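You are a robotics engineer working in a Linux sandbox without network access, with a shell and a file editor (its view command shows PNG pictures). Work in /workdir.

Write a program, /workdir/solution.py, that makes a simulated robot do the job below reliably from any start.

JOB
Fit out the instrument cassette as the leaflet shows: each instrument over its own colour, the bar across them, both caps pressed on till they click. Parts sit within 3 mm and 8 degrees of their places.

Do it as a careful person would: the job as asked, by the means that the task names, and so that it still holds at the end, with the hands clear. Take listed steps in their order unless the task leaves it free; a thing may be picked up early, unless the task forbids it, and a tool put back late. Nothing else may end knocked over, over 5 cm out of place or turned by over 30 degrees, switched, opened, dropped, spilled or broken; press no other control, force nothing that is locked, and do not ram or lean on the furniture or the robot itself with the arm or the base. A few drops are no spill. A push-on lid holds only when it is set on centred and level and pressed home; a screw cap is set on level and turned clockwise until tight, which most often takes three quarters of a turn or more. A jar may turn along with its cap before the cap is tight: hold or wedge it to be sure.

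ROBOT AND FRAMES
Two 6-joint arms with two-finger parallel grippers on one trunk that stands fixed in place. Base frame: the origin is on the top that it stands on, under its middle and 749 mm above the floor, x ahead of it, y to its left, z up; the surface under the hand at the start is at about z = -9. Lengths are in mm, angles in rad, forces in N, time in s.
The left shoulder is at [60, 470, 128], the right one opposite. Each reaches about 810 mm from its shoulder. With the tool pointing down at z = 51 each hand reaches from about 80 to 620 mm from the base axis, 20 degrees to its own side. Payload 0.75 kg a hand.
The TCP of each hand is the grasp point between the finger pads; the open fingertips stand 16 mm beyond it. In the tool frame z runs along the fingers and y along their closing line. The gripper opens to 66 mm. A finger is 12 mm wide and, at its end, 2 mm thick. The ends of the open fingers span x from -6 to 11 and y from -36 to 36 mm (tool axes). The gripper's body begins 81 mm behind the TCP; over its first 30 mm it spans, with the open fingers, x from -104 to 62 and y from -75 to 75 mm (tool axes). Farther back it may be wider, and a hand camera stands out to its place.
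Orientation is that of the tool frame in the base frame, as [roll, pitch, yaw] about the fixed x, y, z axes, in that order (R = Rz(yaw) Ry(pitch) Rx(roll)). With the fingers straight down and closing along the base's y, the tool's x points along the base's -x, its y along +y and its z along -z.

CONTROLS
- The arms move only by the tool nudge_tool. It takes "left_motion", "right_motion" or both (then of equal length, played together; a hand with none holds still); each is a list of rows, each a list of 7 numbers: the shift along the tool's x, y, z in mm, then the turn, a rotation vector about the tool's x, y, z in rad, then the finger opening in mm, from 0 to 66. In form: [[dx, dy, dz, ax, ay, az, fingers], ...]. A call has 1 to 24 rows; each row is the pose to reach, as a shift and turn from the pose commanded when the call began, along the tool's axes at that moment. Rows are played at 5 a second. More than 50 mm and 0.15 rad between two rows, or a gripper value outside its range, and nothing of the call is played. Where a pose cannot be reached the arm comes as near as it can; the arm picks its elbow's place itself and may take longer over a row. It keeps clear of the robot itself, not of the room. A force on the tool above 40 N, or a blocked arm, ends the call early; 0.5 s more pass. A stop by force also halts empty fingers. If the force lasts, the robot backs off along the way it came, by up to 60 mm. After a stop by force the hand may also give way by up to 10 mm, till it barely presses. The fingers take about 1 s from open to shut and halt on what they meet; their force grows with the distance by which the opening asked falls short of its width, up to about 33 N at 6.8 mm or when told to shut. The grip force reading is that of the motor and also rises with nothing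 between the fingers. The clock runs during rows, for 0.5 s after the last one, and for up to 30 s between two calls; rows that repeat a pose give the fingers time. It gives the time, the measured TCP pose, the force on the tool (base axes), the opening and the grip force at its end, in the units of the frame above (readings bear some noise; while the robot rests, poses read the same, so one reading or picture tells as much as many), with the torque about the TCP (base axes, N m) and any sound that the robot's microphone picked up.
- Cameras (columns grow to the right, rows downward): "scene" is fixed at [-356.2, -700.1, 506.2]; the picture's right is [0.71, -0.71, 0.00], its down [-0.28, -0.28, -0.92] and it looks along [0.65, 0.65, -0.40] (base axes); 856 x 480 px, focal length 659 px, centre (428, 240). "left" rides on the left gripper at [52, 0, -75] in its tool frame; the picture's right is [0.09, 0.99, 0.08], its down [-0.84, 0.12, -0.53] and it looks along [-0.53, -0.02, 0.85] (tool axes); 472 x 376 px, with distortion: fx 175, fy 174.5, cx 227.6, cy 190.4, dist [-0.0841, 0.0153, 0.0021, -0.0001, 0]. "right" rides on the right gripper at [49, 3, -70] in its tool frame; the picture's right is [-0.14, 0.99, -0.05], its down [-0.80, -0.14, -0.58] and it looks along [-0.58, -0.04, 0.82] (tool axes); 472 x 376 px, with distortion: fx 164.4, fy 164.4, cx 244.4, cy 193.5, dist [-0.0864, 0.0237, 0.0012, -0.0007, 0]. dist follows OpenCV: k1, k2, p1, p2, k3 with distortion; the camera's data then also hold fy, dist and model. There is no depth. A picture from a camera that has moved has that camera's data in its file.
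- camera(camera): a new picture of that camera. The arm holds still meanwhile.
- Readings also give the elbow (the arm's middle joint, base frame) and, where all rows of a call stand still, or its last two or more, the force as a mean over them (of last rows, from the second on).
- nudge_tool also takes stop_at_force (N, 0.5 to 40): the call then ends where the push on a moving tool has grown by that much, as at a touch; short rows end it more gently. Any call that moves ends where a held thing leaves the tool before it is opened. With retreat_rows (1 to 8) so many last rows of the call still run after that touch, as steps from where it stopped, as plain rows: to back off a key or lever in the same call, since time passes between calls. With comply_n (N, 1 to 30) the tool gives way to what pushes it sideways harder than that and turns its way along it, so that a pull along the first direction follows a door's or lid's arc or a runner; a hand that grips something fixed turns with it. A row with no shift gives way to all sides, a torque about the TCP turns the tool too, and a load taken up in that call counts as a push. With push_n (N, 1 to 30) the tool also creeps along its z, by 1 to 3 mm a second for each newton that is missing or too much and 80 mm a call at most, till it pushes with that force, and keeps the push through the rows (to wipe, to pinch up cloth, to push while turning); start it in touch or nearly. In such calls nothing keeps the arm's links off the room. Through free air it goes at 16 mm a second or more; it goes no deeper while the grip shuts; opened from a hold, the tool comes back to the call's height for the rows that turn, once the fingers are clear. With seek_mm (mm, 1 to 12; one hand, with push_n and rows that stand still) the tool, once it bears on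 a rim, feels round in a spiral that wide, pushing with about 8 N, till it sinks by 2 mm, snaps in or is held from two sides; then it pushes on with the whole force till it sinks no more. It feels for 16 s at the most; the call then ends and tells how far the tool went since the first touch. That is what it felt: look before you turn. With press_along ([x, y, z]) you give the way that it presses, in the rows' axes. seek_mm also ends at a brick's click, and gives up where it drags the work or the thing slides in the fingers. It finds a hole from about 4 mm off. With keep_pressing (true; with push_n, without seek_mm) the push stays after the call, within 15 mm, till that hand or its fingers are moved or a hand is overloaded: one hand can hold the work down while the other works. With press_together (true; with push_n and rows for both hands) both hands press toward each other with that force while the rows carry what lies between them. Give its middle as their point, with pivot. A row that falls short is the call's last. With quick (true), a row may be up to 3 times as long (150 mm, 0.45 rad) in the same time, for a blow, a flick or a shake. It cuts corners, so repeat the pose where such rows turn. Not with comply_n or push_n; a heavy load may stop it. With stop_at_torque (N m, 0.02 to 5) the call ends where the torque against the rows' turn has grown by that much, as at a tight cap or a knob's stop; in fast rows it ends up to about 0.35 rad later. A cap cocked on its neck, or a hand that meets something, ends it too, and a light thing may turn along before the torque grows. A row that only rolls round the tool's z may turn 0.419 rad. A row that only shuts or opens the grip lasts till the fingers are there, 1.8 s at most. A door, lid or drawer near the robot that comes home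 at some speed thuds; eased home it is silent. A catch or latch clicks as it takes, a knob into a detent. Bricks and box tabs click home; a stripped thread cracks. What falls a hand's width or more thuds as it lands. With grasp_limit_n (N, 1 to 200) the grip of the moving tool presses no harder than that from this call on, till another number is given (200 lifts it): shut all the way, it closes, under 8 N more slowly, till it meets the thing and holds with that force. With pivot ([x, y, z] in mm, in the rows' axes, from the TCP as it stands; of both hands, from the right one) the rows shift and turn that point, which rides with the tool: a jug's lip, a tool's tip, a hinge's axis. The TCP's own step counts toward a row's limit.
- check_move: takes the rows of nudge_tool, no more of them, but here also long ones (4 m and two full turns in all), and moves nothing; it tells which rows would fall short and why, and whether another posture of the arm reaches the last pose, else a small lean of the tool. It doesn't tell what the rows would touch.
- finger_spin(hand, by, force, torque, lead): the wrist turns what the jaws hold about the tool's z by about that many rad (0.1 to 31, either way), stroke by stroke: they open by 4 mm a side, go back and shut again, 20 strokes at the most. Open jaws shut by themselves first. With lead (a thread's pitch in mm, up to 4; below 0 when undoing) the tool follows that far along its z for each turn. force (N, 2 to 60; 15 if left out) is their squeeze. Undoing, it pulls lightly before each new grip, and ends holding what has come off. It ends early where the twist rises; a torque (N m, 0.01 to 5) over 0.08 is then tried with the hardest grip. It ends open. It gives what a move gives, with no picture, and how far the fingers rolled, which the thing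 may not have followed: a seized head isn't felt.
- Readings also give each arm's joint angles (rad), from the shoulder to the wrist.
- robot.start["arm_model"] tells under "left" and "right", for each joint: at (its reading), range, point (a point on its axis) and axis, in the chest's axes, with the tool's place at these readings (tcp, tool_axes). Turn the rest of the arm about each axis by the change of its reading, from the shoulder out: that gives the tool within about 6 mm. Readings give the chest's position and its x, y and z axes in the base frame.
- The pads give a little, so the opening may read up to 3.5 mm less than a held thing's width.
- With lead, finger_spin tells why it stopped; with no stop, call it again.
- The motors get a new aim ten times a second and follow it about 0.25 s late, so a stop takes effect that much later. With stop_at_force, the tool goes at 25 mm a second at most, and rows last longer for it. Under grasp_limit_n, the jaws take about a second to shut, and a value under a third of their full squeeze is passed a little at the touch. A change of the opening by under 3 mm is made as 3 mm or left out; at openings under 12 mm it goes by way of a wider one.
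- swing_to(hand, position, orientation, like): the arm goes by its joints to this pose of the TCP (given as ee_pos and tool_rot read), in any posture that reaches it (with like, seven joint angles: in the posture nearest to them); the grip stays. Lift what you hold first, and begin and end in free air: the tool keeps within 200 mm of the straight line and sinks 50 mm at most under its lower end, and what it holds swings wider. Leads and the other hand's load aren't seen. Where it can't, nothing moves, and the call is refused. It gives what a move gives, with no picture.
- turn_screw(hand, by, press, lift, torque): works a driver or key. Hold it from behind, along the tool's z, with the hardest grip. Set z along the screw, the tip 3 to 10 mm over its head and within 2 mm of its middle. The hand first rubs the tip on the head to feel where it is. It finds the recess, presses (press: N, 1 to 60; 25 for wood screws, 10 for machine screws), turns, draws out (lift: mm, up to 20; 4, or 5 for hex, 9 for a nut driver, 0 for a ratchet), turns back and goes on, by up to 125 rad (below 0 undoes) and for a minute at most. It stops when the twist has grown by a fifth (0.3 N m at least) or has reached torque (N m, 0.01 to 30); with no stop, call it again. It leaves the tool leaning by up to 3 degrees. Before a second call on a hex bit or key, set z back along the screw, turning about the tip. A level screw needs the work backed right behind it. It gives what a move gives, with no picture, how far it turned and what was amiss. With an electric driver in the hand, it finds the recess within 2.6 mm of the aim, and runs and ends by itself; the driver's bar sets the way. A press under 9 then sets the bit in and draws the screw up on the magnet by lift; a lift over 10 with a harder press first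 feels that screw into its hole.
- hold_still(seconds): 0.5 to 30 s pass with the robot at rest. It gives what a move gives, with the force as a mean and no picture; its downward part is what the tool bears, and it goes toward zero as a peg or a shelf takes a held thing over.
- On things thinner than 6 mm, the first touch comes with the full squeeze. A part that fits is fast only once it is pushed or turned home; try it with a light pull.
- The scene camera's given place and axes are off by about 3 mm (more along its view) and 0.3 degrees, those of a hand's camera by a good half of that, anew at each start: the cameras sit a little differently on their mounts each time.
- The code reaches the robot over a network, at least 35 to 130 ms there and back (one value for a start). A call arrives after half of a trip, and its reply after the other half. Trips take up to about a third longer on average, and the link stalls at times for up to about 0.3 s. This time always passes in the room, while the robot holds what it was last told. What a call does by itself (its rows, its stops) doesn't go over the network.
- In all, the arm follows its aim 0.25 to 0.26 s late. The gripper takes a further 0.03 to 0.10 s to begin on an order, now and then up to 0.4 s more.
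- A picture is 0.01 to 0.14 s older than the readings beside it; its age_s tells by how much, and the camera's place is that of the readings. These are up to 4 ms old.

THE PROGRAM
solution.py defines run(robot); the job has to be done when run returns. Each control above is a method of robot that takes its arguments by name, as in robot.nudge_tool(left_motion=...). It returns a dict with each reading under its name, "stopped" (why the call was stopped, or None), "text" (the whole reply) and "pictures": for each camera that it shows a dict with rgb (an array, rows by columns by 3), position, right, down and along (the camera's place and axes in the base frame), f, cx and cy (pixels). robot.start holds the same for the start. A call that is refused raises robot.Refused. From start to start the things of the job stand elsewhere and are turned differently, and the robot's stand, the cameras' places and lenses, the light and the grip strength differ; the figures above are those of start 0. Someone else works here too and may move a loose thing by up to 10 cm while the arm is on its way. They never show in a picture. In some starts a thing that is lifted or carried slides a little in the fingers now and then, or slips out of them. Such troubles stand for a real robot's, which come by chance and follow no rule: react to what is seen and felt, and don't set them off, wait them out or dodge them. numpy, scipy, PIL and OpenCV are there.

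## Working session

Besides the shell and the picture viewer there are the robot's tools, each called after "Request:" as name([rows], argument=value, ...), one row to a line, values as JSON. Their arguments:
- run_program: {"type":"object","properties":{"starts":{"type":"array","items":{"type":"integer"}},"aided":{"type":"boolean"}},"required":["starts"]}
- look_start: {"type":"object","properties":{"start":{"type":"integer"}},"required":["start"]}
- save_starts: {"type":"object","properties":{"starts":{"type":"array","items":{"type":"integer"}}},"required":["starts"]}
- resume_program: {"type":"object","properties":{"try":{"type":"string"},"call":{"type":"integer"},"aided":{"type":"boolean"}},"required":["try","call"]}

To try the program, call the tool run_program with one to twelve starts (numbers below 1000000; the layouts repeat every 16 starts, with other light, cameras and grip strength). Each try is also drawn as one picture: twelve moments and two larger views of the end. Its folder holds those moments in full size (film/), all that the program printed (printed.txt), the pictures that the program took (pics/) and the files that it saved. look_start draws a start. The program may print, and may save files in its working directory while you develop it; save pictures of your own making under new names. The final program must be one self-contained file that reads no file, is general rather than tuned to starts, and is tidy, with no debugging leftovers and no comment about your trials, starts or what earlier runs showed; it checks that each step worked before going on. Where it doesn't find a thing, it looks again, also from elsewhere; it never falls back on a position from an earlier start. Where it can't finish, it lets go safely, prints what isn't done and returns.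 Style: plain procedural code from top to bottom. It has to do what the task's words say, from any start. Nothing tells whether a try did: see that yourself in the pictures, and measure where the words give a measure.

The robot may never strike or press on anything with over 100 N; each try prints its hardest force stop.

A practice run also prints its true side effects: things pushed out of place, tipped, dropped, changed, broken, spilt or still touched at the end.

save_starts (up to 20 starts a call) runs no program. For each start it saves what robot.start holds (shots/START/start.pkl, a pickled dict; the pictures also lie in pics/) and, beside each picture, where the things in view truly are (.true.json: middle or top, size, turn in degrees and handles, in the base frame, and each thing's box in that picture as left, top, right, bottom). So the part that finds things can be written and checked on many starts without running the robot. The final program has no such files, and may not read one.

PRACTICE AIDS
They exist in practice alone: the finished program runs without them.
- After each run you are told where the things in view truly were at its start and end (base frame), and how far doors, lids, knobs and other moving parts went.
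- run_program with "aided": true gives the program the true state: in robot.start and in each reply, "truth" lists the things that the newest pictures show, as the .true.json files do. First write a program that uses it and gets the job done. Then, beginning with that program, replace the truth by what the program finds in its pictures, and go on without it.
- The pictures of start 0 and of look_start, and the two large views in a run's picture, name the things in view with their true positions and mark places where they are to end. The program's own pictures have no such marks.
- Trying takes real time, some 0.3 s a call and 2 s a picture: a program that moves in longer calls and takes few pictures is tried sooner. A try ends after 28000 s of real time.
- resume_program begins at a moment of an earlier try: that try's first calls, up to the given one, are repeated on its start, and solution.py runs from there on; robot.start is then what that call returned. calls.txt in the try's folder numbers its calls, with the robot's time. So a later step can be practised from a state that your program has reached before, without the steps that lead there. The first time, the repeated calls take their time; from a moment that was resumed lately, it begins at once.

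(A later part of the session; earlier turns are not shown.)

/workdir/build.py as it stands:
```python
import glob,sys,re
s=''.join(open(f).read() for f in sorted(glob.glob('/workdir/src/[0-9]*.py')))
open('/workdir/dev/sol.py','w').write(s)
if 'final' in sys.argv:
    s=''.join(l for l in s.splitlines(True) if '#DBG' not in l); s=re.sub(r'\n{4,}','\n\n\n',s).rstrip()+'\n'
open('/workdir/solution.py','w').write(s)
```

```bash
cd /workdir && cat src/68_look.py && cat src/20_motion.py && cat dev/meas2.py | cut -c1-260 && cat dev/t4.py dev/meas3.py
```

```text
# ---------------------------------------------------------------- looking

def table_views(variant):
    """Pictures of the whole table from both hands. Each variant has stations of its own."""
    leaflet = min([corner[0] for wedge in WORLD["leaflets"] for corner in wedge[2::4]], default=np.inf)
    pictures, farthest = [], max(leaflet - 150, 390)
    for hand, side in SIDES.items():
        take_turn(hand)
        stations = [(300, 400, -1.9 if side > 0 else 2.9), (220, 230, 3.3), (220, 130, 2.6),
                    (320, 120, 0), (420, 270, 0), (440, 380, -0.5 if side > 0 else 0)]
        for x, y, yaw in stations:
            station = min(x, farthest), (y - 35 * variant) * side, 230 - 25 * abs(variant)
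            travel(hand, drawn_in(hand, pointing_down(station, -yaw * side)), WIDE_OPEN)
            pictures.append(look(hand))
        park(hand)
        pictures.append(look(hand))
    return pictures


def survey(kinds):
    """Note where these parts lie, looking again from elsewhere for any that do not show."""
    for variant, least in ((0, 0.45), (1, 0.4), (-1, 0.25)):
        missing = collections.Counter(kinds) - collections.Counter(part["kind"] for part in WORLD["parts"])
        if missing:
            pictures = table_views(variant)
            found = spot_parts(pictures, missing.elements(), occupied(), least)
            WORLD["parts"] += [{"kind": kind, "place": place, "support": 0.85, "tried": []} for kind, place in found]
    WORLD.update(rails=rack_rails(WORLD["parts"]), walls=find_walls(pictures[:len(pictures) // 2]))
    LOG.append(("world", pickle.dumps({k: WORLD[k] for k in ("rails", "walls", "parts", "leaflets")})))  #DBG


def track_cassette(picture):
    """Update the cassette's pose, and that of all in it, from a picture; whether it showed."""
    view = locate_cassette(picture)
    if view is not None:
        seen = picture["view"] @ inverse(view)
        note("cassette", picture["id"], picture["votes"], picture["fit"], (inverse(WORLD["cassette"]) @ seen)[:3, 3], 1000 * turn_of(inverse(WORLD["cassette"]) @ seen))  #DBG
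        WORLD["cassette"] = seen
        for part in WORLD["parts"]:
            if "seat" in part:
                part["place"] = seen @ part["seat"]
    else: note("no cassette", picture["id"])  #DBG
    return view is not None


def find_cassette(hand):
    """See from above where the cassette is now."""
    for x, y in ((-40, 50), (-40, 130), (-40, -30), (-110, 50)):
        stand = pointing_down(WORLD["cassette"][:3, 3] + (x, y * SIDES[hand], 120))
        travel(hand, drawn_in(hand, stand), WIDE_OPEN)
        if track_cassette(look(hand)):
            return
    raise RuntimeError("the cassette was not found")


def view_of(part, hand, tool, shift=(0, 0, 0)):
    """A picture of a part from above this pose of the tool."""
    travel(hand, overlook(hand, part, tool, shift), WIDE_OPEN)
    return look(hand)


def ring_views(kind, place):
    """Pictures of a part's place from those of its four sides that the nearer hand can get to."""
    middle, pictures = middle_of(kind, place), []
    hand, shift = "left" if middle[1] > 0 else "right", (100 - 0.25 * size_of(kind)[0], 0, 0)
    tools = [pointing_down(middle, yaw_of(place) + quarter * np.pi / 2) for quarter in range(4)]
    take_turn(hand)
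    for tool in sorted(tools, key=lambda tool: joints_for(hand, tool)[5]):
        with contextlib.suppress(NoWay):
            pictures.append(view_of({"kind": kind, "place": place}, hand, tool, shift))
    return pictures or [look(hand)]


def look_over(part, hand, tool):
    """Measure a loose part from above."""
    kind, picture = part["kind"], view_of(part, hand, tool)
    place, support = best_fit([picture], kind, nearby(kind, part["place"]), freedom(kind, part["place"]))
    note("over", picture["id"], (inverse(part["place"]) @ place)[:3, 3], support)  #DBG
    LOG.append(("fit", picture["id"], kind, place, "over"))  #DBG
    if support < min(0.7, part["support"] - 0.15 - 0.15 * (not upright(place))):
        raise Setback(f"the {kind} is not where it was")
    part["place"] = place


def examine(kind, rough, taken):
    """Pose, support and pictures of a part near a rough pose; one that lies well off it gets a second look."""
    for _ in range(2):
        pictures = ring_views(kind, rough)
        place, support = how_it_lies(pictures, kind, rough, taken)
        note("lies", pictures[0]["id"], place[:3, 3], place[2, :3], support)  #DBG
        LOG.extend(("fit", picture["id"], kind, place, "lies", rough) for picture in pictures)  #DBG
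        if support < 0.4 or length(place[:3, 3] - rough[:3, 3]) < (120 if support > 0.85 else 60):
            break
        rough = place
    return place, support, pictures


def sightings(kind, last, taken):
    """Rough poses at which a part may lie: its last one, then whatever looks like it on the table."""
    yield last
    for variant in (0, 1):
        pictures, refuted = table_views(variant), []
        for _ in range(3):
            for _, rough in spot_parts(pictures, [kind], taken + refuted, 0.15):
                yield rough
                refuted.append(extent(kind, rough, 3))


def find_again(part):
    """Search for a part that has been moved or has fallen, and note how it lies; whether it sits in its seat."""
    kind, last, seat, finds = part["kind"], part["place"], part.pop("seat", None), []
    taken = fixtures() + [extent(other["kind"], other["place"]) for other in WORLD["parts"]
                          if other is not part and (other["kind"] == kind or other["kind"] in WHITE and kind in WHITE)]
    for rough in sightings(kind, last, taken):
        finds.append(examine(kind, rough, taken))
        place, support, pictures = max(finds, key=lambda find: find[1] - surprise(find[0], last))
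        at_seat = seat is not None and length(place[:3, 3] - last[:3, 3]) < 25
        if support - surprise(place, last) > (0.5 if at_seat else 0.75 - 0.1 * (kind == "bar")):
            break
    if support < 0.5:
        raise RuntimeError(f"the {kind} was not found")
    if kind in INSTRUMENTS and length(place[:3, 3] - last[:3, 3]) > 25:
        place = right_way_round(pictures, kind, place)
    elif kind in INSTRUMENTS and place[:3, 0] @ last[:3, 0] < 0:
        place = place @ pose(turn=(0, 0, np.pi))
    part.update(place=place, support=np.clip(part["support"] - 0.1, 0.5, support))
    if seat is not None and kind != "cap" and sits(kind, place, seat):
        part["seat"] = seat
    return "seat" in part


# ---------------------------------------------------------------- motion

class Setback(Exception):
    """A step went wrong in a way that a fresh attempt may put right."""


class NoWay(Setback):
    """A move was not begun, as something is in its way."""


def take_readings(reply, restart=False):
    """Note a reply's joint angles. After a stop, commands go on from about the measured poses."""
    WORLD["reply"] = reply
    WORLD["clicks"] += "snap" in str(reply.get("heard"))
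    for hand, arm in ARMS.items():
        turn = Rotation.from_euler("xyz", reply[hand + "_tool_rot"]).as_rotvec()
        to_tool, mirror = inverse(pose(reply[hand + "_ee_pos"], turn)), -SIDES[hand]
        joints = np.delete(reply[hand + "_joint angles"], 2) * (mirror, 1, 1, mirror, 1, mirror)

        def misfit(x):
            miss = to_tool @ forward_kinematics(hand, joints + x)
            return np.r_[miss[:3, 3] / 0.12, turn_of(miss) / 0.0009]

        arm["joints"] = joints + solve(misfit, [0.0007] * 6, rounds=2)
        if restart:
            arm.update(command=arm["joints"], adrift=True)


def renew_command(hand):
    """Command the present pose outright, so that further moves start from a known command."""
    aim = forward_kinematics(hand, ARMS[hand]["command"])
    take_readings(WORLD["robot"].swing_to(
        hand=hand, position=aim[:3, 3].tolist(), like=WORLD["reply"][hand + "_joint angles"],
        orientation=Rotation.from_matrix(aim[:3, :3]).as_euler("xyz").tolist()))
    ARMS[hand]["adrift"] = False


def rows_for(hand, commands, opening):
    """The arguments of a call that takes a hand through these joint commands."""
    origin, rows, last = inverse(forward_kinematics(hand, ARMS[hand]["command"])), [], np.zeros(3)
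    for joints in commands:
        move = origin @ forward_kinematics(hand, joints)
        turn = turn_of(move)
        last = turn if length(turn - last) < np.pi else turn * (1 - 2 * np.pi / length(turn))
        rows.append(np.r_[move[:3, 3], last, opening].tolist())
    return {hand + "_motion": rows}


def holds(hand, width, skew=0):
    """Whether the shut fingers have something this wide between them, askew by up to this angle."""
    return -4.5 < WORLD["reply"][hand + "_gripper_width"] - width < 1.8 + 15 * skew


def drive(hand, commands, opening=None, step=45, rest=0):
    """Move through joint commands, in rows of at most step mm, then rest for some rows."""
    arm = ARMS[hand]
    arm["opening"] = arm["opening"] if opening is None else opening
    path = [arm["command"]]
    for goal in commands:
        start = path[-1]
        trace = [forward_kinematics(hand, q) for q in np.linspace(start, goal, 7)]
        pieces = [inverse(a) @ b for a, b in zip(trace, trace[1:])]
        count = 1 + int(6 * max(max(length(p[:3, 3]) / step, length(turn_of(p)) / 0.14) for p in pieces))
        path += list(np.linspace(start, goal, count + 1)[1:])
    path = path[1:] + path[-1:] * rest
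    while path:
        reply = WORLD["robot"].nudge_tool(**rows_for(hand, path[:24], arm["opening"]))
        arm["command"], path = path[:24][-1], path[24:]
        stop = reply["stopped"] or ("out of reach" in reply["text"] and "out of reach")
        take_readings(reply, restart=bool(stop))
        LOG.append(("move", hand, arm["command"], arm["joints"], {k: v for k, v in reply.items() if k != "pictures"}))  #DBG
        if reply.get("heard"): note("heard", reply["heard"])  #DBG
        if stop:
            raise Setback(f"the {hand} arm stopped: {stop}")
        if arm["load"] and not holds(hand, arm["load"]["width"]):
            raise Setback(f"the {hand} hand lost its part")


def lags(hand, q):
    """By how much each joint trails its command when it goes down and when it goes up."""
    return ARMS[hand]["lag"] * (1, 0.6 * (np.sin(q[1] + 0.2) + np.sin(q[1] + q[2])), 1, 1, 1, 1)


def follow(hand, poses, opening=None, step=45, free=True):
    """Move through true tool poses, leading each joint by what friction makes it lag.

    After a move through free air, what is still missing corrects those lags.
    """
    arm = ARMS[hand]
    joints, lead, commands = arm["joints"], arm["command"] - arm["joints"], []
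    for tool in poses:
        if not reachable(hand, tool, margin=0):
            raise Setback(f"the {hand} arm cannot reach that far")
        goal = joints_for(hand, tool)
        moving, way = abs(goal - joints) > 0.0015, (goal > joints).astype(int)
        for q in (joints, goal) if abs(goal - joints).max() > 0.02 else (goal,):
            lead = np.where(moving, lags(hand, q)[way, range(6)], lead)
            commands.append(q + lead)
        joints = goal
    drive(hand, commands, opening, step, rest=1 + int(abs(joints - arm["joints"]).max() > 0.1))
    if free and not arm["adrift"]:
        arm["lag"][way, range(6)] += 0.2 * moving * np.clip(joints - arm["joints"], -0.015, 0.015)
    LOG.append(("goal", hand, joints, poses[-1], tool_pose(hand)))  #DBG


def settle(hand, tool, tolerance):
    """Go gently to a pose, aiming off by a share of each miss; return the last miss."""
    aim = tool
    for _ in range(3):
        follow(hand, [aim], step=15, free=False)
        miss = tips_of(tool_pose(hand)) - tips_of(tool)
        if length(miss) < tolerance or miss[2] > 8:
            break
        aim = pose(-0.4 * np.clip(miss, -4, 4)) @ aim
    note("settle", _ + 1, miss)  #DBG
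    return miss


def relax(hand):
    """Stop pressing on anything, without moving."""
    joints = ARMS[hand]["joints"]
    drive(hand, [joints + lags(hand, joints).mean(0)], step=10)


def set_fingers(hand, opening):
    drive(hand, [], opening, rest=3)


import numpy as np, io, contextlib
with contextlib.redirect_stdout(io.StringIO()):
    from meas import D
np.set_printoptions(precision=1,suppress=True,linewidth=170)
D2={129:"343 124 275 117 302 200 305 173 306 146 308 120 311 93 314 68 317 40 381 -19 323 -25 266 -30 309 121 298 227 320 14",
145:"342 124 275 118 301 200 304 173 306 147 309 121 311 94 314 68 316 40 381 -17 324 -23 266 -29 308 122 297 228 319 15",
161:"342 125 275 119 301 202 303 175 305 148 309 122 310 95 315 68 315 41 380 -17 322 -21 265 -28 308 123 297 229 318 16",
120:"387 57 323 57 355 133 355 107 355 82 355 57 355 31 356 6 355 -20 410 -81 355 -81 300 -81 355 58 354 159 355 -44",
130:"338 140 276 133 299 211 301 185 305 161 307 137 309 112 312 86 315 62 376 9 322 3 269 -3 307 137 318 38 296 236",
119:"415 123 348 121 379 202 380 174 381 148 381 122 382 95 383 68 382 42 443 -22 385 -22 328 -24 382 123 379 229 384 16",
121:"423 35 360 44 402 115 399 89 395 65 392 40 389 14 385 -10 384 -36 426 -104 373 -96 319 -89 391 40 377 -60 404 140",
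122:"393 51 328 55 365 130 363 103 362 78 360 52 359 27 357 1 356 -25 407 -91 351 -87 296 -84 360 53 354 -50 367 157",
123:"419 97 353 100 389 177 387 150 387 124 385 98 385 71 384 45 383 19 437 -48 379 -45 323 -43 386 98 381 -7 389 203",
124:"282 104 346 101 318 178 316 152 315 128 314 102 314 77 313 52 310 26 363 -35 309 -34 254 -32 314 104 317 204 310 2",
125:"375 46 439 36 419 117 415 90 411 65 407 40 403 15 399 -11 395 -36 440 -105 384 -96 331 -88 407 42 422 143 390 -60",
126:"426 133 361 136 398 211 395 185 394 160 393 134 391 109 390 84 390 58 443 -5 387 -3 333 -2 393 136 389 33 397 237",
128:"343 46 409 44 378 122 377 96 377 70 376 45 374 19 375 -7 375 -33 428 -96 372 -94 318 -93 376 46 378 149 373 -58",
131:"327 86 393 84 364 163 361 136 360 111 360 84 360 58 358 32 356 6 412 -59 355 -57 299 -55 360 86 356 -19 363 191",
133:"404 114 340 116 375 191 373 164 373 140 372 115 371 90 369 64 369 40 422 -22 367 -21 315 -19 372 116 374 216 369 15",
177:"341 126 274 119 300 202 303 175 305 149 307 122 310 96 314 70 315 42 380 -16 322 -21 266 -27 307 123 296 230 318 17"}
def errs(t):
    p=np.array(t.split(),float).reshape(-1,2)@(1,1j)
    p[:2]=sorted(p[:2],key=lambda c:-c.real); p[-2:]=sorted(p[-2:],key=lambda c:-c.imag)
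    want=np.r_[-26.8+32.9j,-26.8-32.9j,-104.8+26*np.arange(7),114.6+55.9j,114.6,114.6-55.8j,-26.8,-130.8,77.2]
    g=[0,1,9,10,11,12,13,14]
    o,u=np.linalg.lstsq(np.c_[np.ones(8),want[g]],p[g],rcond=None)[0]
    return ((p-o)/u-want)*abs(u)
if __name__=='__main__':
    E=[]
    for s,t in {**D,**D2}.items():
        e=errs(t); E.append(e); print(s,'along',e[2:9].imag,'across',e[2:9].real,'worst %.1f'%abs(e).max())
    E=np.array(E); np.set_printoptions(precision=2)
    print('along mean',E[:,2:9].imag.mean(0),'sd',E[:,2:9].imag.std(0)); print('across mean',E[:,2:9].real.mean(0),'sd',E[:,2:9].real.std(0))
from lg import *
L,P=load(48,121)
W=[e for e in L if e[0]=='world'][0]; WORLD.update(pickle.loads(W[1]),berth=7); WORLD.pop('robot',None)
F=[e for e in L if e[0]=='fit']
i0=[e[1] for e in F if e[2]=='black' and e[4]=='check'][0]
seats=dict(leaflet_steps(INSTRUMENTS)); ims=[]
for p in P[35:]:
    prep(p); v=locate_cassette(p)
    if v is None: continue
    WORLD['cassette']=p['view']@inverse(v)
    if p['id']<i0-1: continue
    out=[]
    for k in ('green','blue','purple','black'):
        s=WORLD['cassette']@seats[k]
        pl,su=fit_part([p],k,s,(3,1,0.05,0,0,0.02)); out.append('%s %.1f (%.2f)'%(k,(inverse(s)@pl)[0,3],su))
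    print(p['id'],[ (e[2],e[4]) for e in F if e[1]==p['id']][:1],v[:3,3].round(),*out)
    if any(e[1]==p['id'] and e[4]=='check' for e in F): ims.append(label(plane(p,WORLD['cassette']@seats['black']@pose((0,0,5.5)),-90,90,-20,70,0.3,gamma=0.6),str(p['id'])))
show(ims[:10],2)
import numpy as np, glob, re
from meas2 import D2, errs
K="red orange yellow green blue purple black".split()
R=[]
for s,t in D2.items():
    e=errs(t)[2:9].imag
    f=glob.glob('../runs/04[78]_start%d/notes.txt'%s)[0]
    cur=None; rec={}
    for l in open(f):
        w=l.split()
        if w[1]=='====': cur=w[2]; rec[cur]={'held':[]}; continue
        if cur not in K: continue
        a=[np.array(x.split(),float) for x in re.findall(r'\[([-\d. e]+)\]',l)]
        if w[1]=='check': rec[cur]['check']=a[0]; rec[cur]['sup']=float(w[-1])
        if w[1]=='down': rec[cur]['down']=a[0]; rec[cur]['force']=a[1]
        if w[1]=='plan': rec[cur]['plan']=a; rec[cur]['hand']=w[2]
        if w[1]=='held': rec[cur]['held'].append(a[0][0])
    for k,x in zip(K,e):
        r=rec[k]; R.append((x,r['check'][0],r['down'][0],r['held'][0]*np.sign(r['plan'][2][0]),r['plan'][0][0],r['plan'][1][0],r['plan'][2][0],r['check'][2],r['check'][4],r['hand']=='left',s))
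        if abs(x)>1.25 or abs(r['check'][0])>1.4: print(s,k,r['hand'],'true %.1f'%x,'check',r['check'],r['sup'],'down',r['down'][0],'held',np.array(r['held']),'grip',r['plan'][0][0],r['plan'][1],r['plan'][2][0])
R=np.array(R,float); np.set_printoptions(precision=2)
print('mean',R.mean(0),'\nsd',R.std(0)); print(np.corrcoef(R.T)[0]); print('check-true',(R[:,1]-R[:,0]).mean(),(R[:,1]-R[:,0]).std())
for cols in ([1],[2],[1,2],[1,2,6],[2,3,4,5,6],[1,2,3,4,5,6,7,8]):
    A=np.c_[R[:,cols],np.ones(len(R))]; c=np.linalg.lstsq(A,R[:,0],rcond=None)[0]; print(cols,c,(A@c-R[:,0]).std().round(2))
```

```bash
cd /workdir && sed -n '/==== black/,$p' runs/048_start121/notes.txt | cut -c1-200 | head -120; cat src/55_outline.py
```

```text
443 ==== black
447 over 101 [ 0.55 -3.3  -0.05] 0.84
447 plan left 2.22 [-2.71  1.16 14.03] [ 0.17 -0.15 -0.97] [0.99 0.03 0.17]
451 near 102 [-0.26 -0.24  0.03] 0.87
453 settle 1 [0.34 0.56 1.45]
454 settle 1 [-0.17  0.22  1.57]
456 grip 9.6 10.71 [ 0.47  0.62 -0.95]
458 held 103 [-0.32  0.13 -0.96  0.   19.33  2.71] 0.86 0.93
458 changed
464 held 104 [  0.09   0.02   0.41  -0.   -13.9   -0.72] 0.93 0.92
464 cassette 104 (array([0, 0]), array([-17.,   8.]), 195) [np.int64(175)] [ 0.16  0.31 -0.33] [ 0.49  1.58 -0.9 ]
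466 held 105 [-0.31  0.09 -0.56  0.   15.88  0.3 ] 0.71 0.72
466 cassette 105 (array([0, 0]), array([-9.,  5.]), 166) [np.int64(148)] [-0.37 -0.22  0.21] [-0.39 -1.05  0.67]
468 hop 0 [0. 0.] [-0.01  1.27  1.35 -0.01  0.69  1.27] [ 2.4 -6.   5.5]
469 held 106 [  0.03   0.18   0.21   0.   -14.15  -9.57] 0.35 0.38
469 cassette 106 (array([0, 0]), array([-10.,   3.]), 139) [np.int64(120)] [ 0.04 -0.12 -0.31] [ 0.16 -0.12  0.59]
469 down [ 0.91  0.    0.67  0.91 -0.13  1.02] [  5.3 -10.   13. ]
477 check 108 [ 1.42 -0.6   0.98 -0.   10.98  4.01] 0.58
477 ==== dispenser
488 over 109 [-0.06  0.18  0.01] 0.89
488 plan right 7.02 [-5.18  0.   28.79] [ 0.32  0.   -0.95] [-0.95  0.   -0.32]
492 near 110 [ 0.01 -0.02  0.04] 0.85
493 settle 1 [-1.62 -0.02 -1.63]
495 settle 1 [-1.18  0.11 -1.27]
496 grip 25.1 25.79 [2.05 1.17 2.44]
499 held 111 [  0.37   0.34  -1.62 -15.73  27.68 -24.57] 0.45 0.6
499 changed
501 held 112 [ -0.07  -0.22  -0.54  21.97 -40.75 -17.86] 0.62 0.51
501 cassette 112 (array([0, 0]), array([-7.,  3.]), 149) [np.int64(148)] [ 0.49 -0.19 -0.02] [-1.21 -2.05 -0.56]
503 held 113 [  0.29  -0.37  -0.54  25.1  -51.34  25.21] 0.57 0.64
503 cassette 113 (array([0, 0]), array([-12.,   1.]), 69) [np.int64(68)] [-0.36  0.46 -0.2 ] [ 1.16  0.19 -1.22]
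505 hop 0 [0. 0.] [ 1.36 -0.57  2.29  1.36 -0.5   2.32] [ 4.   3.4 16.4]
506 down [ 1.62 -0.61  2.13  1.62 -0.58  2.3 ] [ 4.   1.  18.2]
515 check 115 [ -0.21  -0.57   1.1   -1.9  -32.46  -5.15] 0.86
515 ==== bur holder
518 over 116 [-0.27  0.27 -0.  ] 0.95
518 plan right 0. [ 0.  0. 28.] [ 0.  0. -1.] [-1.  0.  0.]
521 near 117 [-0.2   0.03 -0.01] 0.95
522 settle 1 [-1.43 -1.1  -0.37]
525 settle 2 [1.57 0.2  0.77]
526 grip 19.5 19.95 [-1.33 -1.   -0.81]
528 held 118 [-1.39  0.01  1.94 -1.53 40.18  4.14] 0.78 0.79
528 changed
534 held 119 [-0.37 -0.05  0.3  -5.11  7.76  1.71] 0.67 0.67
534 cassette 119 (array([0, 0]), array([-4., 16.]), 184) [np.int64(171)] [-1.45 -1.36  0.31] [ -0.44   2.14 -13.92]
536 held 120 [-0.14 -0.07  0.02 -4.81 21.6   3.21] 0.51 0.5
536 cassette 120 (array([0, 0]), array([-6., 11.]), 158) [np.int64(146)] [-0.34  0.25  0.16] [-0.18  0.66 -0.23]
538 hop 0 [0. 0.] [ 0.78  0.22 -1.34  0.78  0.16 -1.29] [1.  2.1 7.2]
539 down [-0.7   1.09 -1.   -0.7   1.12 -1.13] [-6.9 -9.3  4.7]
547 check 122 [ -0.18   0.28  -0.53  -0.77 -21.71   8.28] 0.82
547 ==== pot
556 over 123 [-1.67 -1.96  0.  ] 0.74
556 plan right 0.51 [ 0.  0. 29.] [ 0.  0. -1.] [-1.  0.  0.]
559 near 124 [-0.41  0.2   0.  ] 0.81
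561 settle 1 [ 1.06 -1.23  0.7 ]
563 settle 2 [0.03 0.08 0.3 ]
565 grip 26.7 27.45 [-0.01 -0.34 -0.28]
567 held 125 [ -0.91  -0.02   0.54 -14.43   6.01   0.  ] 0.45 0.61
567 changed
570 held 126 [ 0.35  0.16 -0.45  0.45  2.27  0.  ] 0.61 0.62
570 cassette 126 (array([0, 0]), array([-5.,  5.]), 102) [np.int64(90)] [-0.82  0.44 -0.43] [-0.57 -3.14  3.01]
572 held 127 [ 0.27  0.17 -0.26 -1.99  3.28 -0.  ] 0.55 0.57
572 cassette 127 (array([0, 0]), array([-17.,  -1.]), 49) [np.int64(45)] [-0.26 -0.24 -0.15] [ 0.07 -0.96 -0.22]
574 hop 0 [0. 0.] [-0.51  0.    0.01 -0.51 -0.09  0.11] [3.5 3.7 6.2]
575 down [-0.45  0.09 -0.03 -0.45  0.02 -0.04] [ 0.6 -0.5  9.4]
583 check 129 [-0.72  0.05  0.06  3.87 38.37 -0.  ] 0.85
583 ==== bar
587 over 130 [-0.26 -0.17 -0.16] 0.94
587 plan right 0.95 [-41.71   0.    20.62] [ 0.17  0.   -0.99] [-0.99  0.   -0.17]
590 near 131 [ 0.    0.26 -0.32] 0.86
592 settle 1 [ 1.16 -1.24  0.65]
593 settle 1 [ 0.83 -0.67  0.47]
594 grip 13.9 14.89 [ 0.18  0.22 -0.14]
596 held 132 [-0.    0.03  0.28 -7.85 -7.67 -0.08] 0.64 0.79
596 changed
600 held 133 [-0.   -0.08  0.8   1.91 -4.58 -1.47] 0.76 0.76
600 cassette 133 (array([0, 0]), array([-21.,  -2.]), 95) [np.int64(74)] [0.13 0.29 0.69] [-2.25  5.49  0.35]
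601 held 134 [-0.   -0.04 -1.16 -0.1   8.64 -0.04] 0.64 0.64
601 cassette 134 (array([0, 0]), array([-20.,   0.]), 96) [np.int64(64)] [-0.14 -0.32 -0.05] [ 1.65  0.39 -0.3 ]
603 hop 0 [0. 0.] [ 0.06 -0.38 11.81  0.06 -0.49 10.8 ] [3.  3.9 6.7]
605 held 135 [ -0.    -0.16   1.19  17.13 -16.02  -1.11] 0.29 0.35
605 cassette 135 (array([0, 0]), array([-14.,   4.]), 82) [np.int64(60)] [-0.2  -0.06 -0.3 ] [ 0.78 -2.66 -0.52]
605 down [-0.17 -0.41  0.65 -0.18  0.45 -0.16] [ 6.1  7.4 13.3]
613 check 137 [-0.05 -0.37  0.99  3.68  7.15  1.02] 0.49
613 ==== cap
625 over 138 [-0.34 -0.85 -0.01] 0.86
625 plan left 0.29 [ 0.  0. 19.] [ 0.  0. -1.] [-0.5  -0.87  0.  ]
628 near 139 [-0.3  -0.06 -0.03] 0.75
630 settle 2 [1.83 0.54 0.06]
632 settle 1 [1.01 0.7  0.28]
633 grip 18.5 18.88 [ 0.59 -0.47  2.41]
636 held 140 [0. 0. 0. 0. 0. 0.] 0. 0.
643 held 141 [0. 0. 0. 0. 0. 0.] 0. 0.
643 cassette 141 (array([0, 0]), array([-11.,   9.]), 87) [np.int64(54)] [0.52 0.15 0.07] [-1.06  0.6   0.16]
645 held 142 [0. 0. 0. 0. 0. 0.] 0. 0.
645 cassette 142 (array([0, 0]), array([-12.,   9.]), 88) [np.int64(54)] [-0.22  0.19  0.45] [-0.27 -0.71  0.63]
647 hop 0 [0. 0.] [ 0.63 -0.65  6.74  0.63 -0.65  6.7 ] [-7.5  5.2 11.7]
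650 hop 1 [-0.25  0.26] [ 0.21 -0.1   1.11  0.21 -0.13  1.11] [ 1.1 -2.4  6.6]
652 down [ 0.24 -0.17  1.14  0.24 -0.13  1.15] [-2.4  1.1  9.1]
652 press 6 [ 0.07 -0.07  0.01] [-7.3  6.1 10.4]
654 press 9 [ 0.24 -0.26 -0.06] [-4.2  2.2 16.9]
656 press 12 [ 1.37 -0.93 -0.23] [-0.7 -0.7 21.1]
658 heard snap
658 press 15 [ 1.34 -1.17 -2.12] [ 1.9 -2.2 24.4]
664 ==== cap
676 over 143 [ 0.53 -0.91  0.  ] 0.9
676 plan right 4.86 [ 1.35  2.34 19.62] [ 0.04 -0.22 -0.97] [-0.49 -0.85  0.17]
679 near 144 [-0.05 -0.2   0.  ] 0.72
682 settle 2 [-0.29  0.36  0.07]
685 settle 3 [-0.35  0.29 -0.88]
686 grip 17.5 18.88 [ 0.45 -1.32  0.57]
689 held 145 [0. 0. 0. 0. 0. 0.] 0. 0.
693 held 146 [0. 0. 0. 0. 0. 0.] 0. 0.
693 cassette 146 (array([0, 0]), array([-3., 12.]), 156) [np.int64(143)] [ 0.94  1.07 -0.25] [ 1.03 -0.85 -5.26]
694 held 147 [0. 0. 0. 0. 0. 0.] 0. 0.
694 cassette 147 (array([0, 0]), array([-6., 12.]), 150) [np.int64(140)] [-0.03  0.27  0.11] [ 0.14 -0.68 -0.08]
696 hop 0 [0. 0.] [-0.34  1.35  4.74 -0.34  1.38  4.83] [3.6 5.3 9.2]
698 down [ 0.09  0.53 -0.2   0.09  0.53 -0.16] [1.9 3.5 6.8]
698 press 6 [ 0.11 -0.03 -0.48] [ 4.7  8.7 13. ]
700 heard snap
# ---------------------------------------------------------------- measuring a part

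def size_of(kind):
    return np.multiply(KINDS[kind].size, WORLD["scale"])


def middle_of(kind, place):
    return apply(place, size_of(kind) * (0, 0, 0.5))


def circle(radius, x=0, z=0):
    """Points on a level circle round (x, 0, z)."""
    ring = radius * np.exp(2j * np.pi * np.arange(24) / 24)
    return np.c_[x + ring.real, ring.imag, np.full(24, z)]


def shape_of(kind):
    """The corners of a part's convex pieces, and those of the rims that show on its top."""
    size, rims = KINDS[kind].size, []
    if kind in INSTRUMENTS:
        sections = (-54, 2.5), (-47, 5.5), (47, 5.5), (54, 2.5)
        solids = [np.vstack([circle(radius, 5.5, x)[:, ::-1] for x, radius in sections])]
    elif kind == "comb":
        teeth = [(x, 13, 8) for x in TEETH] + [(x, 7.8, 3) for x in (-88.4, 88.4)]
        solids = [box((*size[:2], 9.3))] + [
            np.vstack([box((foot, size[1], 17), (x, 0, 0)), box((top, *size[1:]), (x, 0, 0))])
            for x, foot, top in teeth]
    elif kind == "pot":
        solids, rims = [np.vstack([circle(14, z=0.5), circle(14, z=32)])], [circle(11.5, z=size[2])]
    elif kind == "cap":
        solids, rims = [np.vstack([circle(9.8), circle(9.6, z=size[2])])], [circle(9.5, z=size[2])]
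    elif kind == "dispenser":
        solids, rims = [box(size)], [box(size)[1::2], circle(7.5, z=size[2])]
    else:
        solids, rims = [box(size)], [circle(4.3, x, size[2]) for x in (-104, 104) if kind == "bar"]
    return [[corners * WORLD["scale"] for corners in group] for group in (solids, rims)]


def outline(kind, place, eye):
    """Points on a part's edges as seen from eye, the edges' directions, and which are on rims."""
    def shadow(points):
        offsets = apply(place, points) - eye
        return offsets[:, :2] @ (1, 1j) * (place[2, 3] - eye[2]) / np.minimum(offsets[:, 2], -1)

    solids, rims = shape_of(kind)
    rims = [rim for rim in rims if apply(inverse(place), eye)[2] > rim[0, 2] + 30]
    borders, points, directions = [], [], []
    for corners in solids + rims:
        flat = shadow(corners)
        border = corners[cv2.convexHull(np.float32([flat.real, flat.imag]).T, returnPoints=False)[:, 0]]
        sides = np.roll(border, -1, axis=0) - border
        starts = np.r_[0, np.cumsum(abs(shadow(border + sides) - shadow(border)))]
        spots = np.interp(np.arange(0.7, starts[-1], max(1.5, starts[-1] / 400)), starts, range(len(starts)))
        index = spots.astype(int)
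        directions.append(sides[index] / length(sides[index])[:, None])
        points.append(border[index] + sides[index] * (spots - index)[:, None])
        borders.append(shadow(border))
    on_rim = np.concatenate([np.full(len(group), i >= len(solids)) for i, group in enumerate(points)])
    points, directions = np.vstack(points), np.vstack(directions)
    outside = shadow(points) - 0.8j * np.exp(1j * np.angle(shadow(points + directions) - shadow(points)))
    shows = np.ones(len(points), bool)
    for border in borders[:len(solids)]:
        shows &= np.any(((outside[:, None] - border) * (np.roll(border, -1) - border).conj()).imag < 0, axis=1)
    shows |= on_rim
    return points[shows], directions[shows], on_rim[shows]


def find_edges(picture, kind, place, reach, floor):
    """For the points on a part's edges that are in view above floor, the best match in reach."""
    to_camera = inverse(picture["view"]) @ place
    points, directions, on_rim = outline(kind, place, picture["view"][:3, 3])
    pixels = project(picture, apply(to_camera, points))
    normals = (project(picture, apply(to_camera, points + 0.1 * directions)) - pixels)[:, ::-1] * (-1, 1)
    normals /= length(normals)[:, None] + 1e-9
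    span = np.maximum(reach * picture["f"] / length(apply(to_camera, points)), 1.5)[:, None]
    steps = np.arange(-np.ceil(span.max()) - 1.5, np.ceil(span.max()) + 2, 0.5)
    lines = pixels[:, None] + normals[:, None] * steps[:, None]
    colours, free = sample(picture["colour"], lines), sample(picture["free"], lines) > 0.9

    # Coloured and grey parts stand out in a known way. At rims and round white parts any change counts.
    profile = colours @ KINDS[kind].contrast - 5 * (kind in GREY) * np.maximum(np.ptp(colours, axis=2), 0.1)
    shades = np.log(np.maximum(colours, 0) + 0.2) @ SHADES
    any_change = on_rim[:, None] | (kind in WHITE)
    drop = np.where(any_change, length(shades[:, :-3] - shades[:, 3:]), profile[:, :-3] - profile[:, 3:])
    drop, steps = drop * (free[:, :-3] & free[:, 3:]), steps[:-3] + 0.75
    best = (drop / (1 + (steps / span) ** 4))[:, 1:-1].argmax(1) + 1
    before, peak, after = (drop[np.arange(len(best)), best + i] for i in (-1, 0, 1))
    offsets = steps[best] + np.clip(0.25 * (after - before) / (abs(2 * peak - before - after) + 1e-9), -0.5, 0.5)
    seen = np.all(free[:, len(steps) // 2 - 1:len(steps) // 2 + 4], axis=1) & (points[:, 2] > floor)
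    seen &= ~on_rim | (reach <= 3)
    return {"picture": picture, "points": points[seen], "normals": normals[seen], "strength": peak[seen],
            "pixels": (pixels + normals * offsets[:, None])[seen], "at_end": abs(directions[seen, 0]) < 0.95}


def find_bar_holes(picture, place, reach):
    """Weighty matches for the holes of a bar on the table, whose outline merges with its shadow."""
    span, inner = np.arange(-reach - 11, reach + 11, 0.25), np.s_[32:-32, 32:-32]
    for hole in np.multiply(MARKS["bar"], [(1, 1, 1), (-1, 1, 1)]) * WORLD["scale"]:
        pixels = pixels_of(picture, hole + np.dstack(np.meshgrid(span, span, 0)), place)
        light = log_light(picture, pixels)
        dark = (cv2.GaussianBlur(light, (0, 0), 16) - cv2.GaussianBlur(light, (0, 0), 8))[inner]
        whole = cv2.erode(sample(picture["free"], pixels), np.ones((37, 37)))[inner] > 0.9
        if whole.flat[dark.argmax()]:
            yield {"picture": picture, "points": np.tile(hole, (200, 1)), "normals": np.tile(np.eye(2), (100, 1)),
                   "strength": np.full(200, 0.8 * dark.max()), "at_end": np.ones(200, bool),
                   "pixels": pixels[inner].reshape(-1, 2)[dark.argmax()]}


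def fit_part(pictures, kind, place, spread, reaches=(6, 3, 1.5), frame=None, floor=-1):
    """Fit a part's pose, free by spread about a frame (a level one by default), to its edges.

    Returns the pose and its support: the share of the edges in view that show sharply.
    """
    frame = levelled(place) if frame is None else frame
    offset, x = inverse(frame) @ place, np.zeros(7)
    for reach in reaches:
        edges = [find_edges(picture, kind, place, reach, floor) for picture in pictures]
        if kind == "bar" and upright(place) and abs(place[2, 3]) < 1:
            edges += [hole for picture in pictures for hole in find_bar_holes(picture, place, reach)]
        weights = np.clip(np.concatenate([edge["strength"] for edge in edges]) / SHARP_EDGE, 0.01, 1)
        if len(weights) < 12:
            return place, 0

        def misfit(x):
            moved, misses = frame @ pose(x[:3], x[3:6]) @ offset, []
            for edge in edges:
                pixels = pixels_of(edge["picture"], edge["points"], moved)
                misses.append(((pixels - edge["pixels"]) * edge["normals"]).sum(1) + x[6])
            return np.concatenate(misses) * weights / 0.4

        x = solve(misfit, np.r_[spread, 0.1] + 1e-6, 3, x)
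        place = frame @ pose(x[:3], x[3:6]) @ offset
    sharp = weights ** 2 * (abs(misfit(x)) < 2.2 * weights)
    at_end = np.concatenate([edge["at_end"] for edge in edges])
    WORLD["edges"] = edges, x, misfit(x)  #DBG
    return place, np.mean([sharp[group].sum() / (group.sum() + 1) for group in (at_end, ~at_end)])
```

```bash
cd /workdir && python3 build.py && cd dev && timeout 500 python3 t4.py 2>&1 | cut -c1-200; timeout 100 python3 meas3.py | cut -c1-220; cat lg.py
```

```text
106 [('black', 'held')] [40. 32. 97.] green -1.5 (0.24) blue 0.9 (0.48) purple -0.4 (0.26) black 1.3 (0.38)
107 [('black', 'check')] [-67.  19. 194.] green 0.2 (0.60) blue 0.9 (0.71) purple -0.7 (0.70) black 1.3 (0.76)
108 [('black', 'check')] [ 41.  19. 211.] green 0.2 (0.61) blue 0.6 (0.69) purple -0.6 (0.65) black 1.6 (0.61)
112 [('dispenser', 'held')] [191. -56. 134.] green -3.4 (0.16) blue -7.1 (0.05) purple 1.5 (0.10) black 2.0 (0.45)
113 [('dispenser', 'held')] [193. -55.  91.] green 0.9 (0.62) blue 1.0 (0.61) purple -0.2 (0.55) black -3.6 (0.13)
114 [('dispenser', 'check')] [210.  39. 165.] green 0.5 (0.78) blue 1.2 (0.71) purple 0.4 (0.54) black 1.6 (0.37)
115 [('dispenser', 'check')] [ 209. -139.  162.] green 0.0 (0.00) blue 4.1 (0.11) purple 4.6 (0.55) black 4.3 (0.55)
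119 [('bur holder', 'held')] [ 55.  -2. 164.] green -0.0 (0.00) blue -0.0 (0.00) purple -0.0 (0.00) black 3.2 (0.50)
120 [('bur holder', 'held')] [ 56.  -3. 117.] green 0.0 (0.00) blue 0.0 (0.00) purple 0.0 (0.00) black 3.2 (0.57)
121 [('bur holder', 'check')] [ 63. -92. 186.] green 0.0 (0.00) blue 0.0 (0.00) purple 0.0 (0.00) black 3.6 (0.84)
122 [('bur holder', 'check')] [ 64.  88. 184.] green 0.0 (0.00) blue 0.0 (0.00) purple 0.0 (0.00) black 2.8 (0.51)
126 [('pot', 'held')] [168.  57. 164.] green 0.4 (0.69) blue 1.8 (0.64) purple 0.6 (0.66) black -4.3 (0.40)
127 [('pot', 'held')] [167.  53. 116.] green 0.7 (0.73) blue 2.1 (0.70) purple 0.3 (0.48) black 3.3 (0.37)
128 [('pot', 'check')] [170. 129. 189.] green -0.8 (0.59) blue 0.0 (0.79) purple -0.0 (0.00) black 2.5 (0.54)
129 [('pot', 'check')] [152. -35. 188.] green 1.5 (0.61) blue 2.2 (0.72) purple 1.2 (0.60) black 3.7 (0.75)
133 [('bar', 'held')] [ 80.  -1. 146.] green 1.1 (0.28) blue 1.8 (0.57) purple 0.6 (0.60) black 3.0 (0.39)
134 [('bar', 'held')] [ 81.   2. 133.] green 0.0 (0.06) blue 2.0 (0.53) purple 0.6 (0.57) black 2.6 (0.39)
135 [('bar', 'held')] [ 80.   2. 107.] green 0.0 (0.04) blue 1.8 (0.31) purple 0.6 (0.42) black 3.0 (0.41)
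136 [('bar', 'check')] [ 82.   2. 266.] green 0.9 (0.60) blue 2.0 (0.69) purple 0.7 (0.56) black 3.7 (0.44)
137 [('bar', 'check')] [ 97. -95. 237.] green 1.4 (0.56) blue 2.3 (0.66) purple 1.0 (0.63) black 4.5 (0.56)
141 [('cap', 'held')] [-85.  -4. 147.] green 0.0 (0.00) blue 0.0 (0.00) purple 0.0 (0.00) black 0.0 (0.00)
142 [('cap', 'held')] [-83.  -3. 134.] green -0.0 (0.00) blue 0.0 (0.00) purple -0.0 (0.00) black -0.0 (0.00)
143 [('cap', 'over')] [ 51. 126. 174.] green -0.9 (0.41) blue 0.6 (0.49) purple -0.4 (0.55) black 1.2 (0.43)
144 [('cap', 'near')] [ 30. 150. 126.] green 0.0 (0.00) blue 0.0 (0.00) purple -0.1 (0.42) black 3.1 (0.60)
146 [('cap', 'held')] [112.   2. 164.] green -0.0 (0.16) blue 0.0 (0.21) purple -0.0 (0.11) black 2.6 (0.24)
147 [('cap', 'held')] [115.   1. 153.] green 0.0 (0.17) blue -0.0 (0.19) purple -0.0 (0.11) black 5.0 (0.15)
129 orange left true 1.3 check [ 1.1 -1.2  0.7 -0.  -2.2 -1.1] 0.93 down 0.96 held [-0.3 -0.1 -0.1  0. ] grip 0.0 [ 0.  0. -1.] -1.0
145 orange left true 1.1 check [ 1.4 -1.5  0.7 -0.   5.1 -4.5] 0.93 down 1.03 held [ 0.2 -0.2 -0.3  0.1] grip 0.0 [ 0.  0. -1.] -1.0
161 purple left true 1.6 check [ 2.1 -0.8  0.6 -0.   1.  -0. ] 0.77 down 1.2 held [ 0.8 -0.3 -0.6 -0. ] grip 0.0 [ 0.  0. -1.] -1.0
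120 black left true 0.1 check [  1.6  -1.2   1.6   0.  -12.7  -2.2] 0.59 down 0.55 held [ 0.1  0.  -0.  -0.5] grip 0.0 [ 0.  -0.1 -1. ] -1.0
119 black left true -1.6 check [-1.3 -0.   0.5 -0.   0.7 -2.5] 0.7 down -1.25 held [ 0.1 -0.  -0.2 -0.3] grip 0.0 [ 0.  -0.1 -1. ] -1.0
121 orange left true 1.3 check [ 1.3  0.4  0.6  0.  13.7 -2.8] 0.88 down 0.98 held [-0.1 -0.1 -0.2 -0.2] grip 0.0 [ 0.  0. -1.] -1.0
121 blue left true 1.4 check [ 0.5 -0.7  0.3 -0.  -2.3  3.1] 0.67 down -0.16 held [-0.4  0.2  0.1  0.4  0.4] grip -2.71 [ 0.2 -0.  -1. ] 0.99
121 black left true 3.2 check [ 1.4 -0.6  1.  -0.  11.   4. ] 0.58 down 0.91 held [-0.3  0.1 -0.3  0. ] grip -2.71 [ 0.2 -0.1 -1. ] 0.99
122 black left true 0.6 check [ 2.  -0.8  0.6  0.  -1.8  2.1] 0.62 down 1.28 held [-0.1  0.1  0.  -0.3] grip 0.0 [ 0.  -0.1 -1. ] -1.0
123 purple left true 0.6 check [ 1.5 -0.7  0.6 -0.   3.3  2.7] 0.76 down 1.29 held [-0.1  0.1  0.  -0. ] grip 0.0 [ 0.  0. -1.] -1.0
123 black left true 0.7 check [ 1.7 -0.3  0.3 -0.  10.3 -3.5] 0.67 down 1.12 held [ 0.2 -0.  -0.  -0.1] grip 0.0 [ 0.  -0.1 -1. ] -1.0
124 red left true 1.6 check [ 0.8 -0.7  0.7 -0.  -1.3  3.5] 0.89 down 0.48 held [ 0.1  0.   0.1 -0. ] grip 0.0 [ 0.   0.1 -1. ] -1.0
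126 red left true 1.9 check [ 1.3 -0.2  0.6 -0.  -0.2 -3.1] 0.82 down 1.12 held [-0.1 -0.1 -0.2 -0.1] grip 0.0 [ 0.   0.1 -1. ] -1.0
131 red left true 1.6 check [ 1.1 -0.   0.6  0.  -0.   1.8] 0.82 down 0.82 held [-0.2  0.  -0.  -0.2] grip -12.0 [ 0.   0.1 -1. ] -1.0
131 black left true -1.3 check [ 0.  -1.   1.2  0.  -6.4  6.1] 0.54 down -0.19 held [-0.2 -0.   0.  -0.1] grip 0.0 [ 0.  -0.1 -1. ] -1.0
133 purple left true -1.4 check [-0.5 -1.   0.2  0.   5.8 -1. ] 0.83 down -0.48 held [-0.2 -0.1 -0.1 -0.1] grip 0.0 [ 0.  0. -1.] -1.0
177 orange left true 1.1 check [ 1.4 -1.   0.7 -0.   4.  -2.4] 0.94 down 1.04 held [-0. -0.  0.  0.] grip 0.0 [ 0.  0. -1.] -1.0
mean [  0.19   0.45   0.31  -0.01  -0.28   0.01  -0.66   0.61   1.59   1.   132.12] 
sd [ 0.79  0.61  0.54  0.26  1.29  0.04  0.75  0.34  4.32  0.   15.47]
[ 1.    0.65  0.62 -0.03 -0.3   0.28  0.24 -0.    0.16   nan  0.  ]
check-true 0.2541873193716085 0.6089865205039233
[1] [ 0.84 -0.18] 0.6
[2] [ 0.91 -0.09] 0.62
[1, 2] [ 0.57  0.39 -0.18] 0.59
[1, 2, 6] [0.85 0.08 0.35 0.02] 0.54
[2, 3, 4, 5, 6] [ 0.9  -0.27 -0.09  3.01  0.1  -0.08] 0.57
[1, 2, 3, 4, 5, 6, 7, 8] [ 0.89 -0.01  0.19 -0.08  0.38  0.37 -0.24  0.01  0.15] 0.51
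import pickle,time,glob,sys,numpy as np,cv2
sys.path.insert(0,'/workdir/dev')
import sol
from sol import *
from mont import mont
np.set_printoptions(precision=2,suppress=True,linewidth=170)
def show(ims,cols=2,sc=1.0,f='a'): mont([np.ascontiguousarray(i[...,::-1]) for i in ims],f'/workdir/v/{f}.png',cols,sc)
def load(run,s=None,r_prime=True):
    d=glob.glob('/workdir/runs/%03d_start%s'%(run,'*' if s is None else s))[0]
    L=pickle.load(open(d+'/log.pkl','rb')); LOG.clear()
    for e in L:
        if e[0]=='cal': WORLD.update(e[2],reply={'time_s':0},walls=[]); ARMS.update(e[3])
    P=[dict(e[1],truth=e[2]) for e in L if e[0]=='pic']
    for a in ARMS.values(): a['tints']=np.ones((1,3))
    if r_prime and len(P)>35: [prep(dict(P[i])) for i in (23,24,25,30,31,32)]
    return L,P
def notes():
    for e in LOG:
        if e[0]=='note': print(e[2])
    LOG.clear()
from cam import ruler
def plane(p,F,x0,x1,y0,y1,res,step=10,gain=1,gamma=1):
    X,Y=np.meshgrid(np.arange(x0,x1,res),np.arange(y1,y0,-res))
    im=sample(p['rgb'],project(p,apply(inverse(p['view'])@F,np.dstack([X,Y,0*X]))))
    im=np.clip((im/255.)**gamma*255*gain,0,255).astype(np.uint8)
    return ruler(im,x0,y1,res,step) if step else im
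def old6():
    load(11); from cam import pics
    P=pics('006_start0')
    for k,p in enumerate(P):
        h=p['hand']=p['name']; p['joints']=inverse_kinematics(h,stated_pose(p)@inverse(ARMS[h]['mount'])); p['view']=camera_pose(p,ARMS[h]['errors'],WORLD['table']); p['tool']=tool_pose(h,p['joints']); p['width']=p['read'][h+'_gripper_width']; p['id']=k
    return P
SIDE=np.array([[1,0,0,0],[0,0,-1,0],[0,1,0,0],[0,0,0,1.]])
def at(x,y,yaw,z=0): return pose((x,y,z),(0,0,np.radians(yaw)))
def prep(p):
    p['free']=free_of_fingers(p); p['colour']=balanced(p); return p
def truth(P): return list({(t['name'],round(t['centre'][0]/5),round(t['centre'][1]/5)):t for p in P for t in p['truth'] or []}.values())
def edge(p):
    im=p['rgb'].copy(); m=p['free'].astype(np.uint8); im[m!=cv2.dilate(m,np.ones((3,3)))]=(255,0,0); return im
SURV=[(10,0),(12,1),(12,3),(12,4),(12,9),(12,10),(12,11),(12,12),(12,14)]
def overlay(p,k,place,n=300,pad=14,edges=True,m=None):
    tc=inverse(p['view'])@place; pts=outline(k,place,p['view'][:3,3])[0]; px=project(p,apply(tc,pts)); q=np.clip(px[px[:,0]>-1e3],0,(471,375))
    if not len(q): return np.zeros((n,m or n,3),np.uint8)
    m=m or n; c=(q.min(0)+q.max(0))/2; z=min(m/(np.ptp(q[:,0])+2*pad),n/(np.ptp(q[:,1])+2*pad)); A=np.array([[z,0,m/2-c[0]*z],[0,z,n/2-c[1]*z]])
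    im=cv2.warpAffine(p['rgb'],A,(m,n),flags=cv2.INTER_CUBIC)
    for a in px: cv2.circle(im,tuple(np.int32(16*(A@np.r_[a,1]))),10,(255,255,0) if k!='yellow' else (0,0,255),-1,cv2.LINE_AA,4)
    return im
def label(im,t): cv2.putText(im,t,(3,14),0,.45,(255,255,255),1,cv2.LINE_AA); return im
numpy/lib/_function_base_impl.py:3065: RuntimeWarning: invalid value encountered in divide
  c /= stddev[:, None]
numpy/lib/_function_base_impl.py:3066: RuntimeWarning: invalid value encountered in divide
  c /= stddev[None, :]
```

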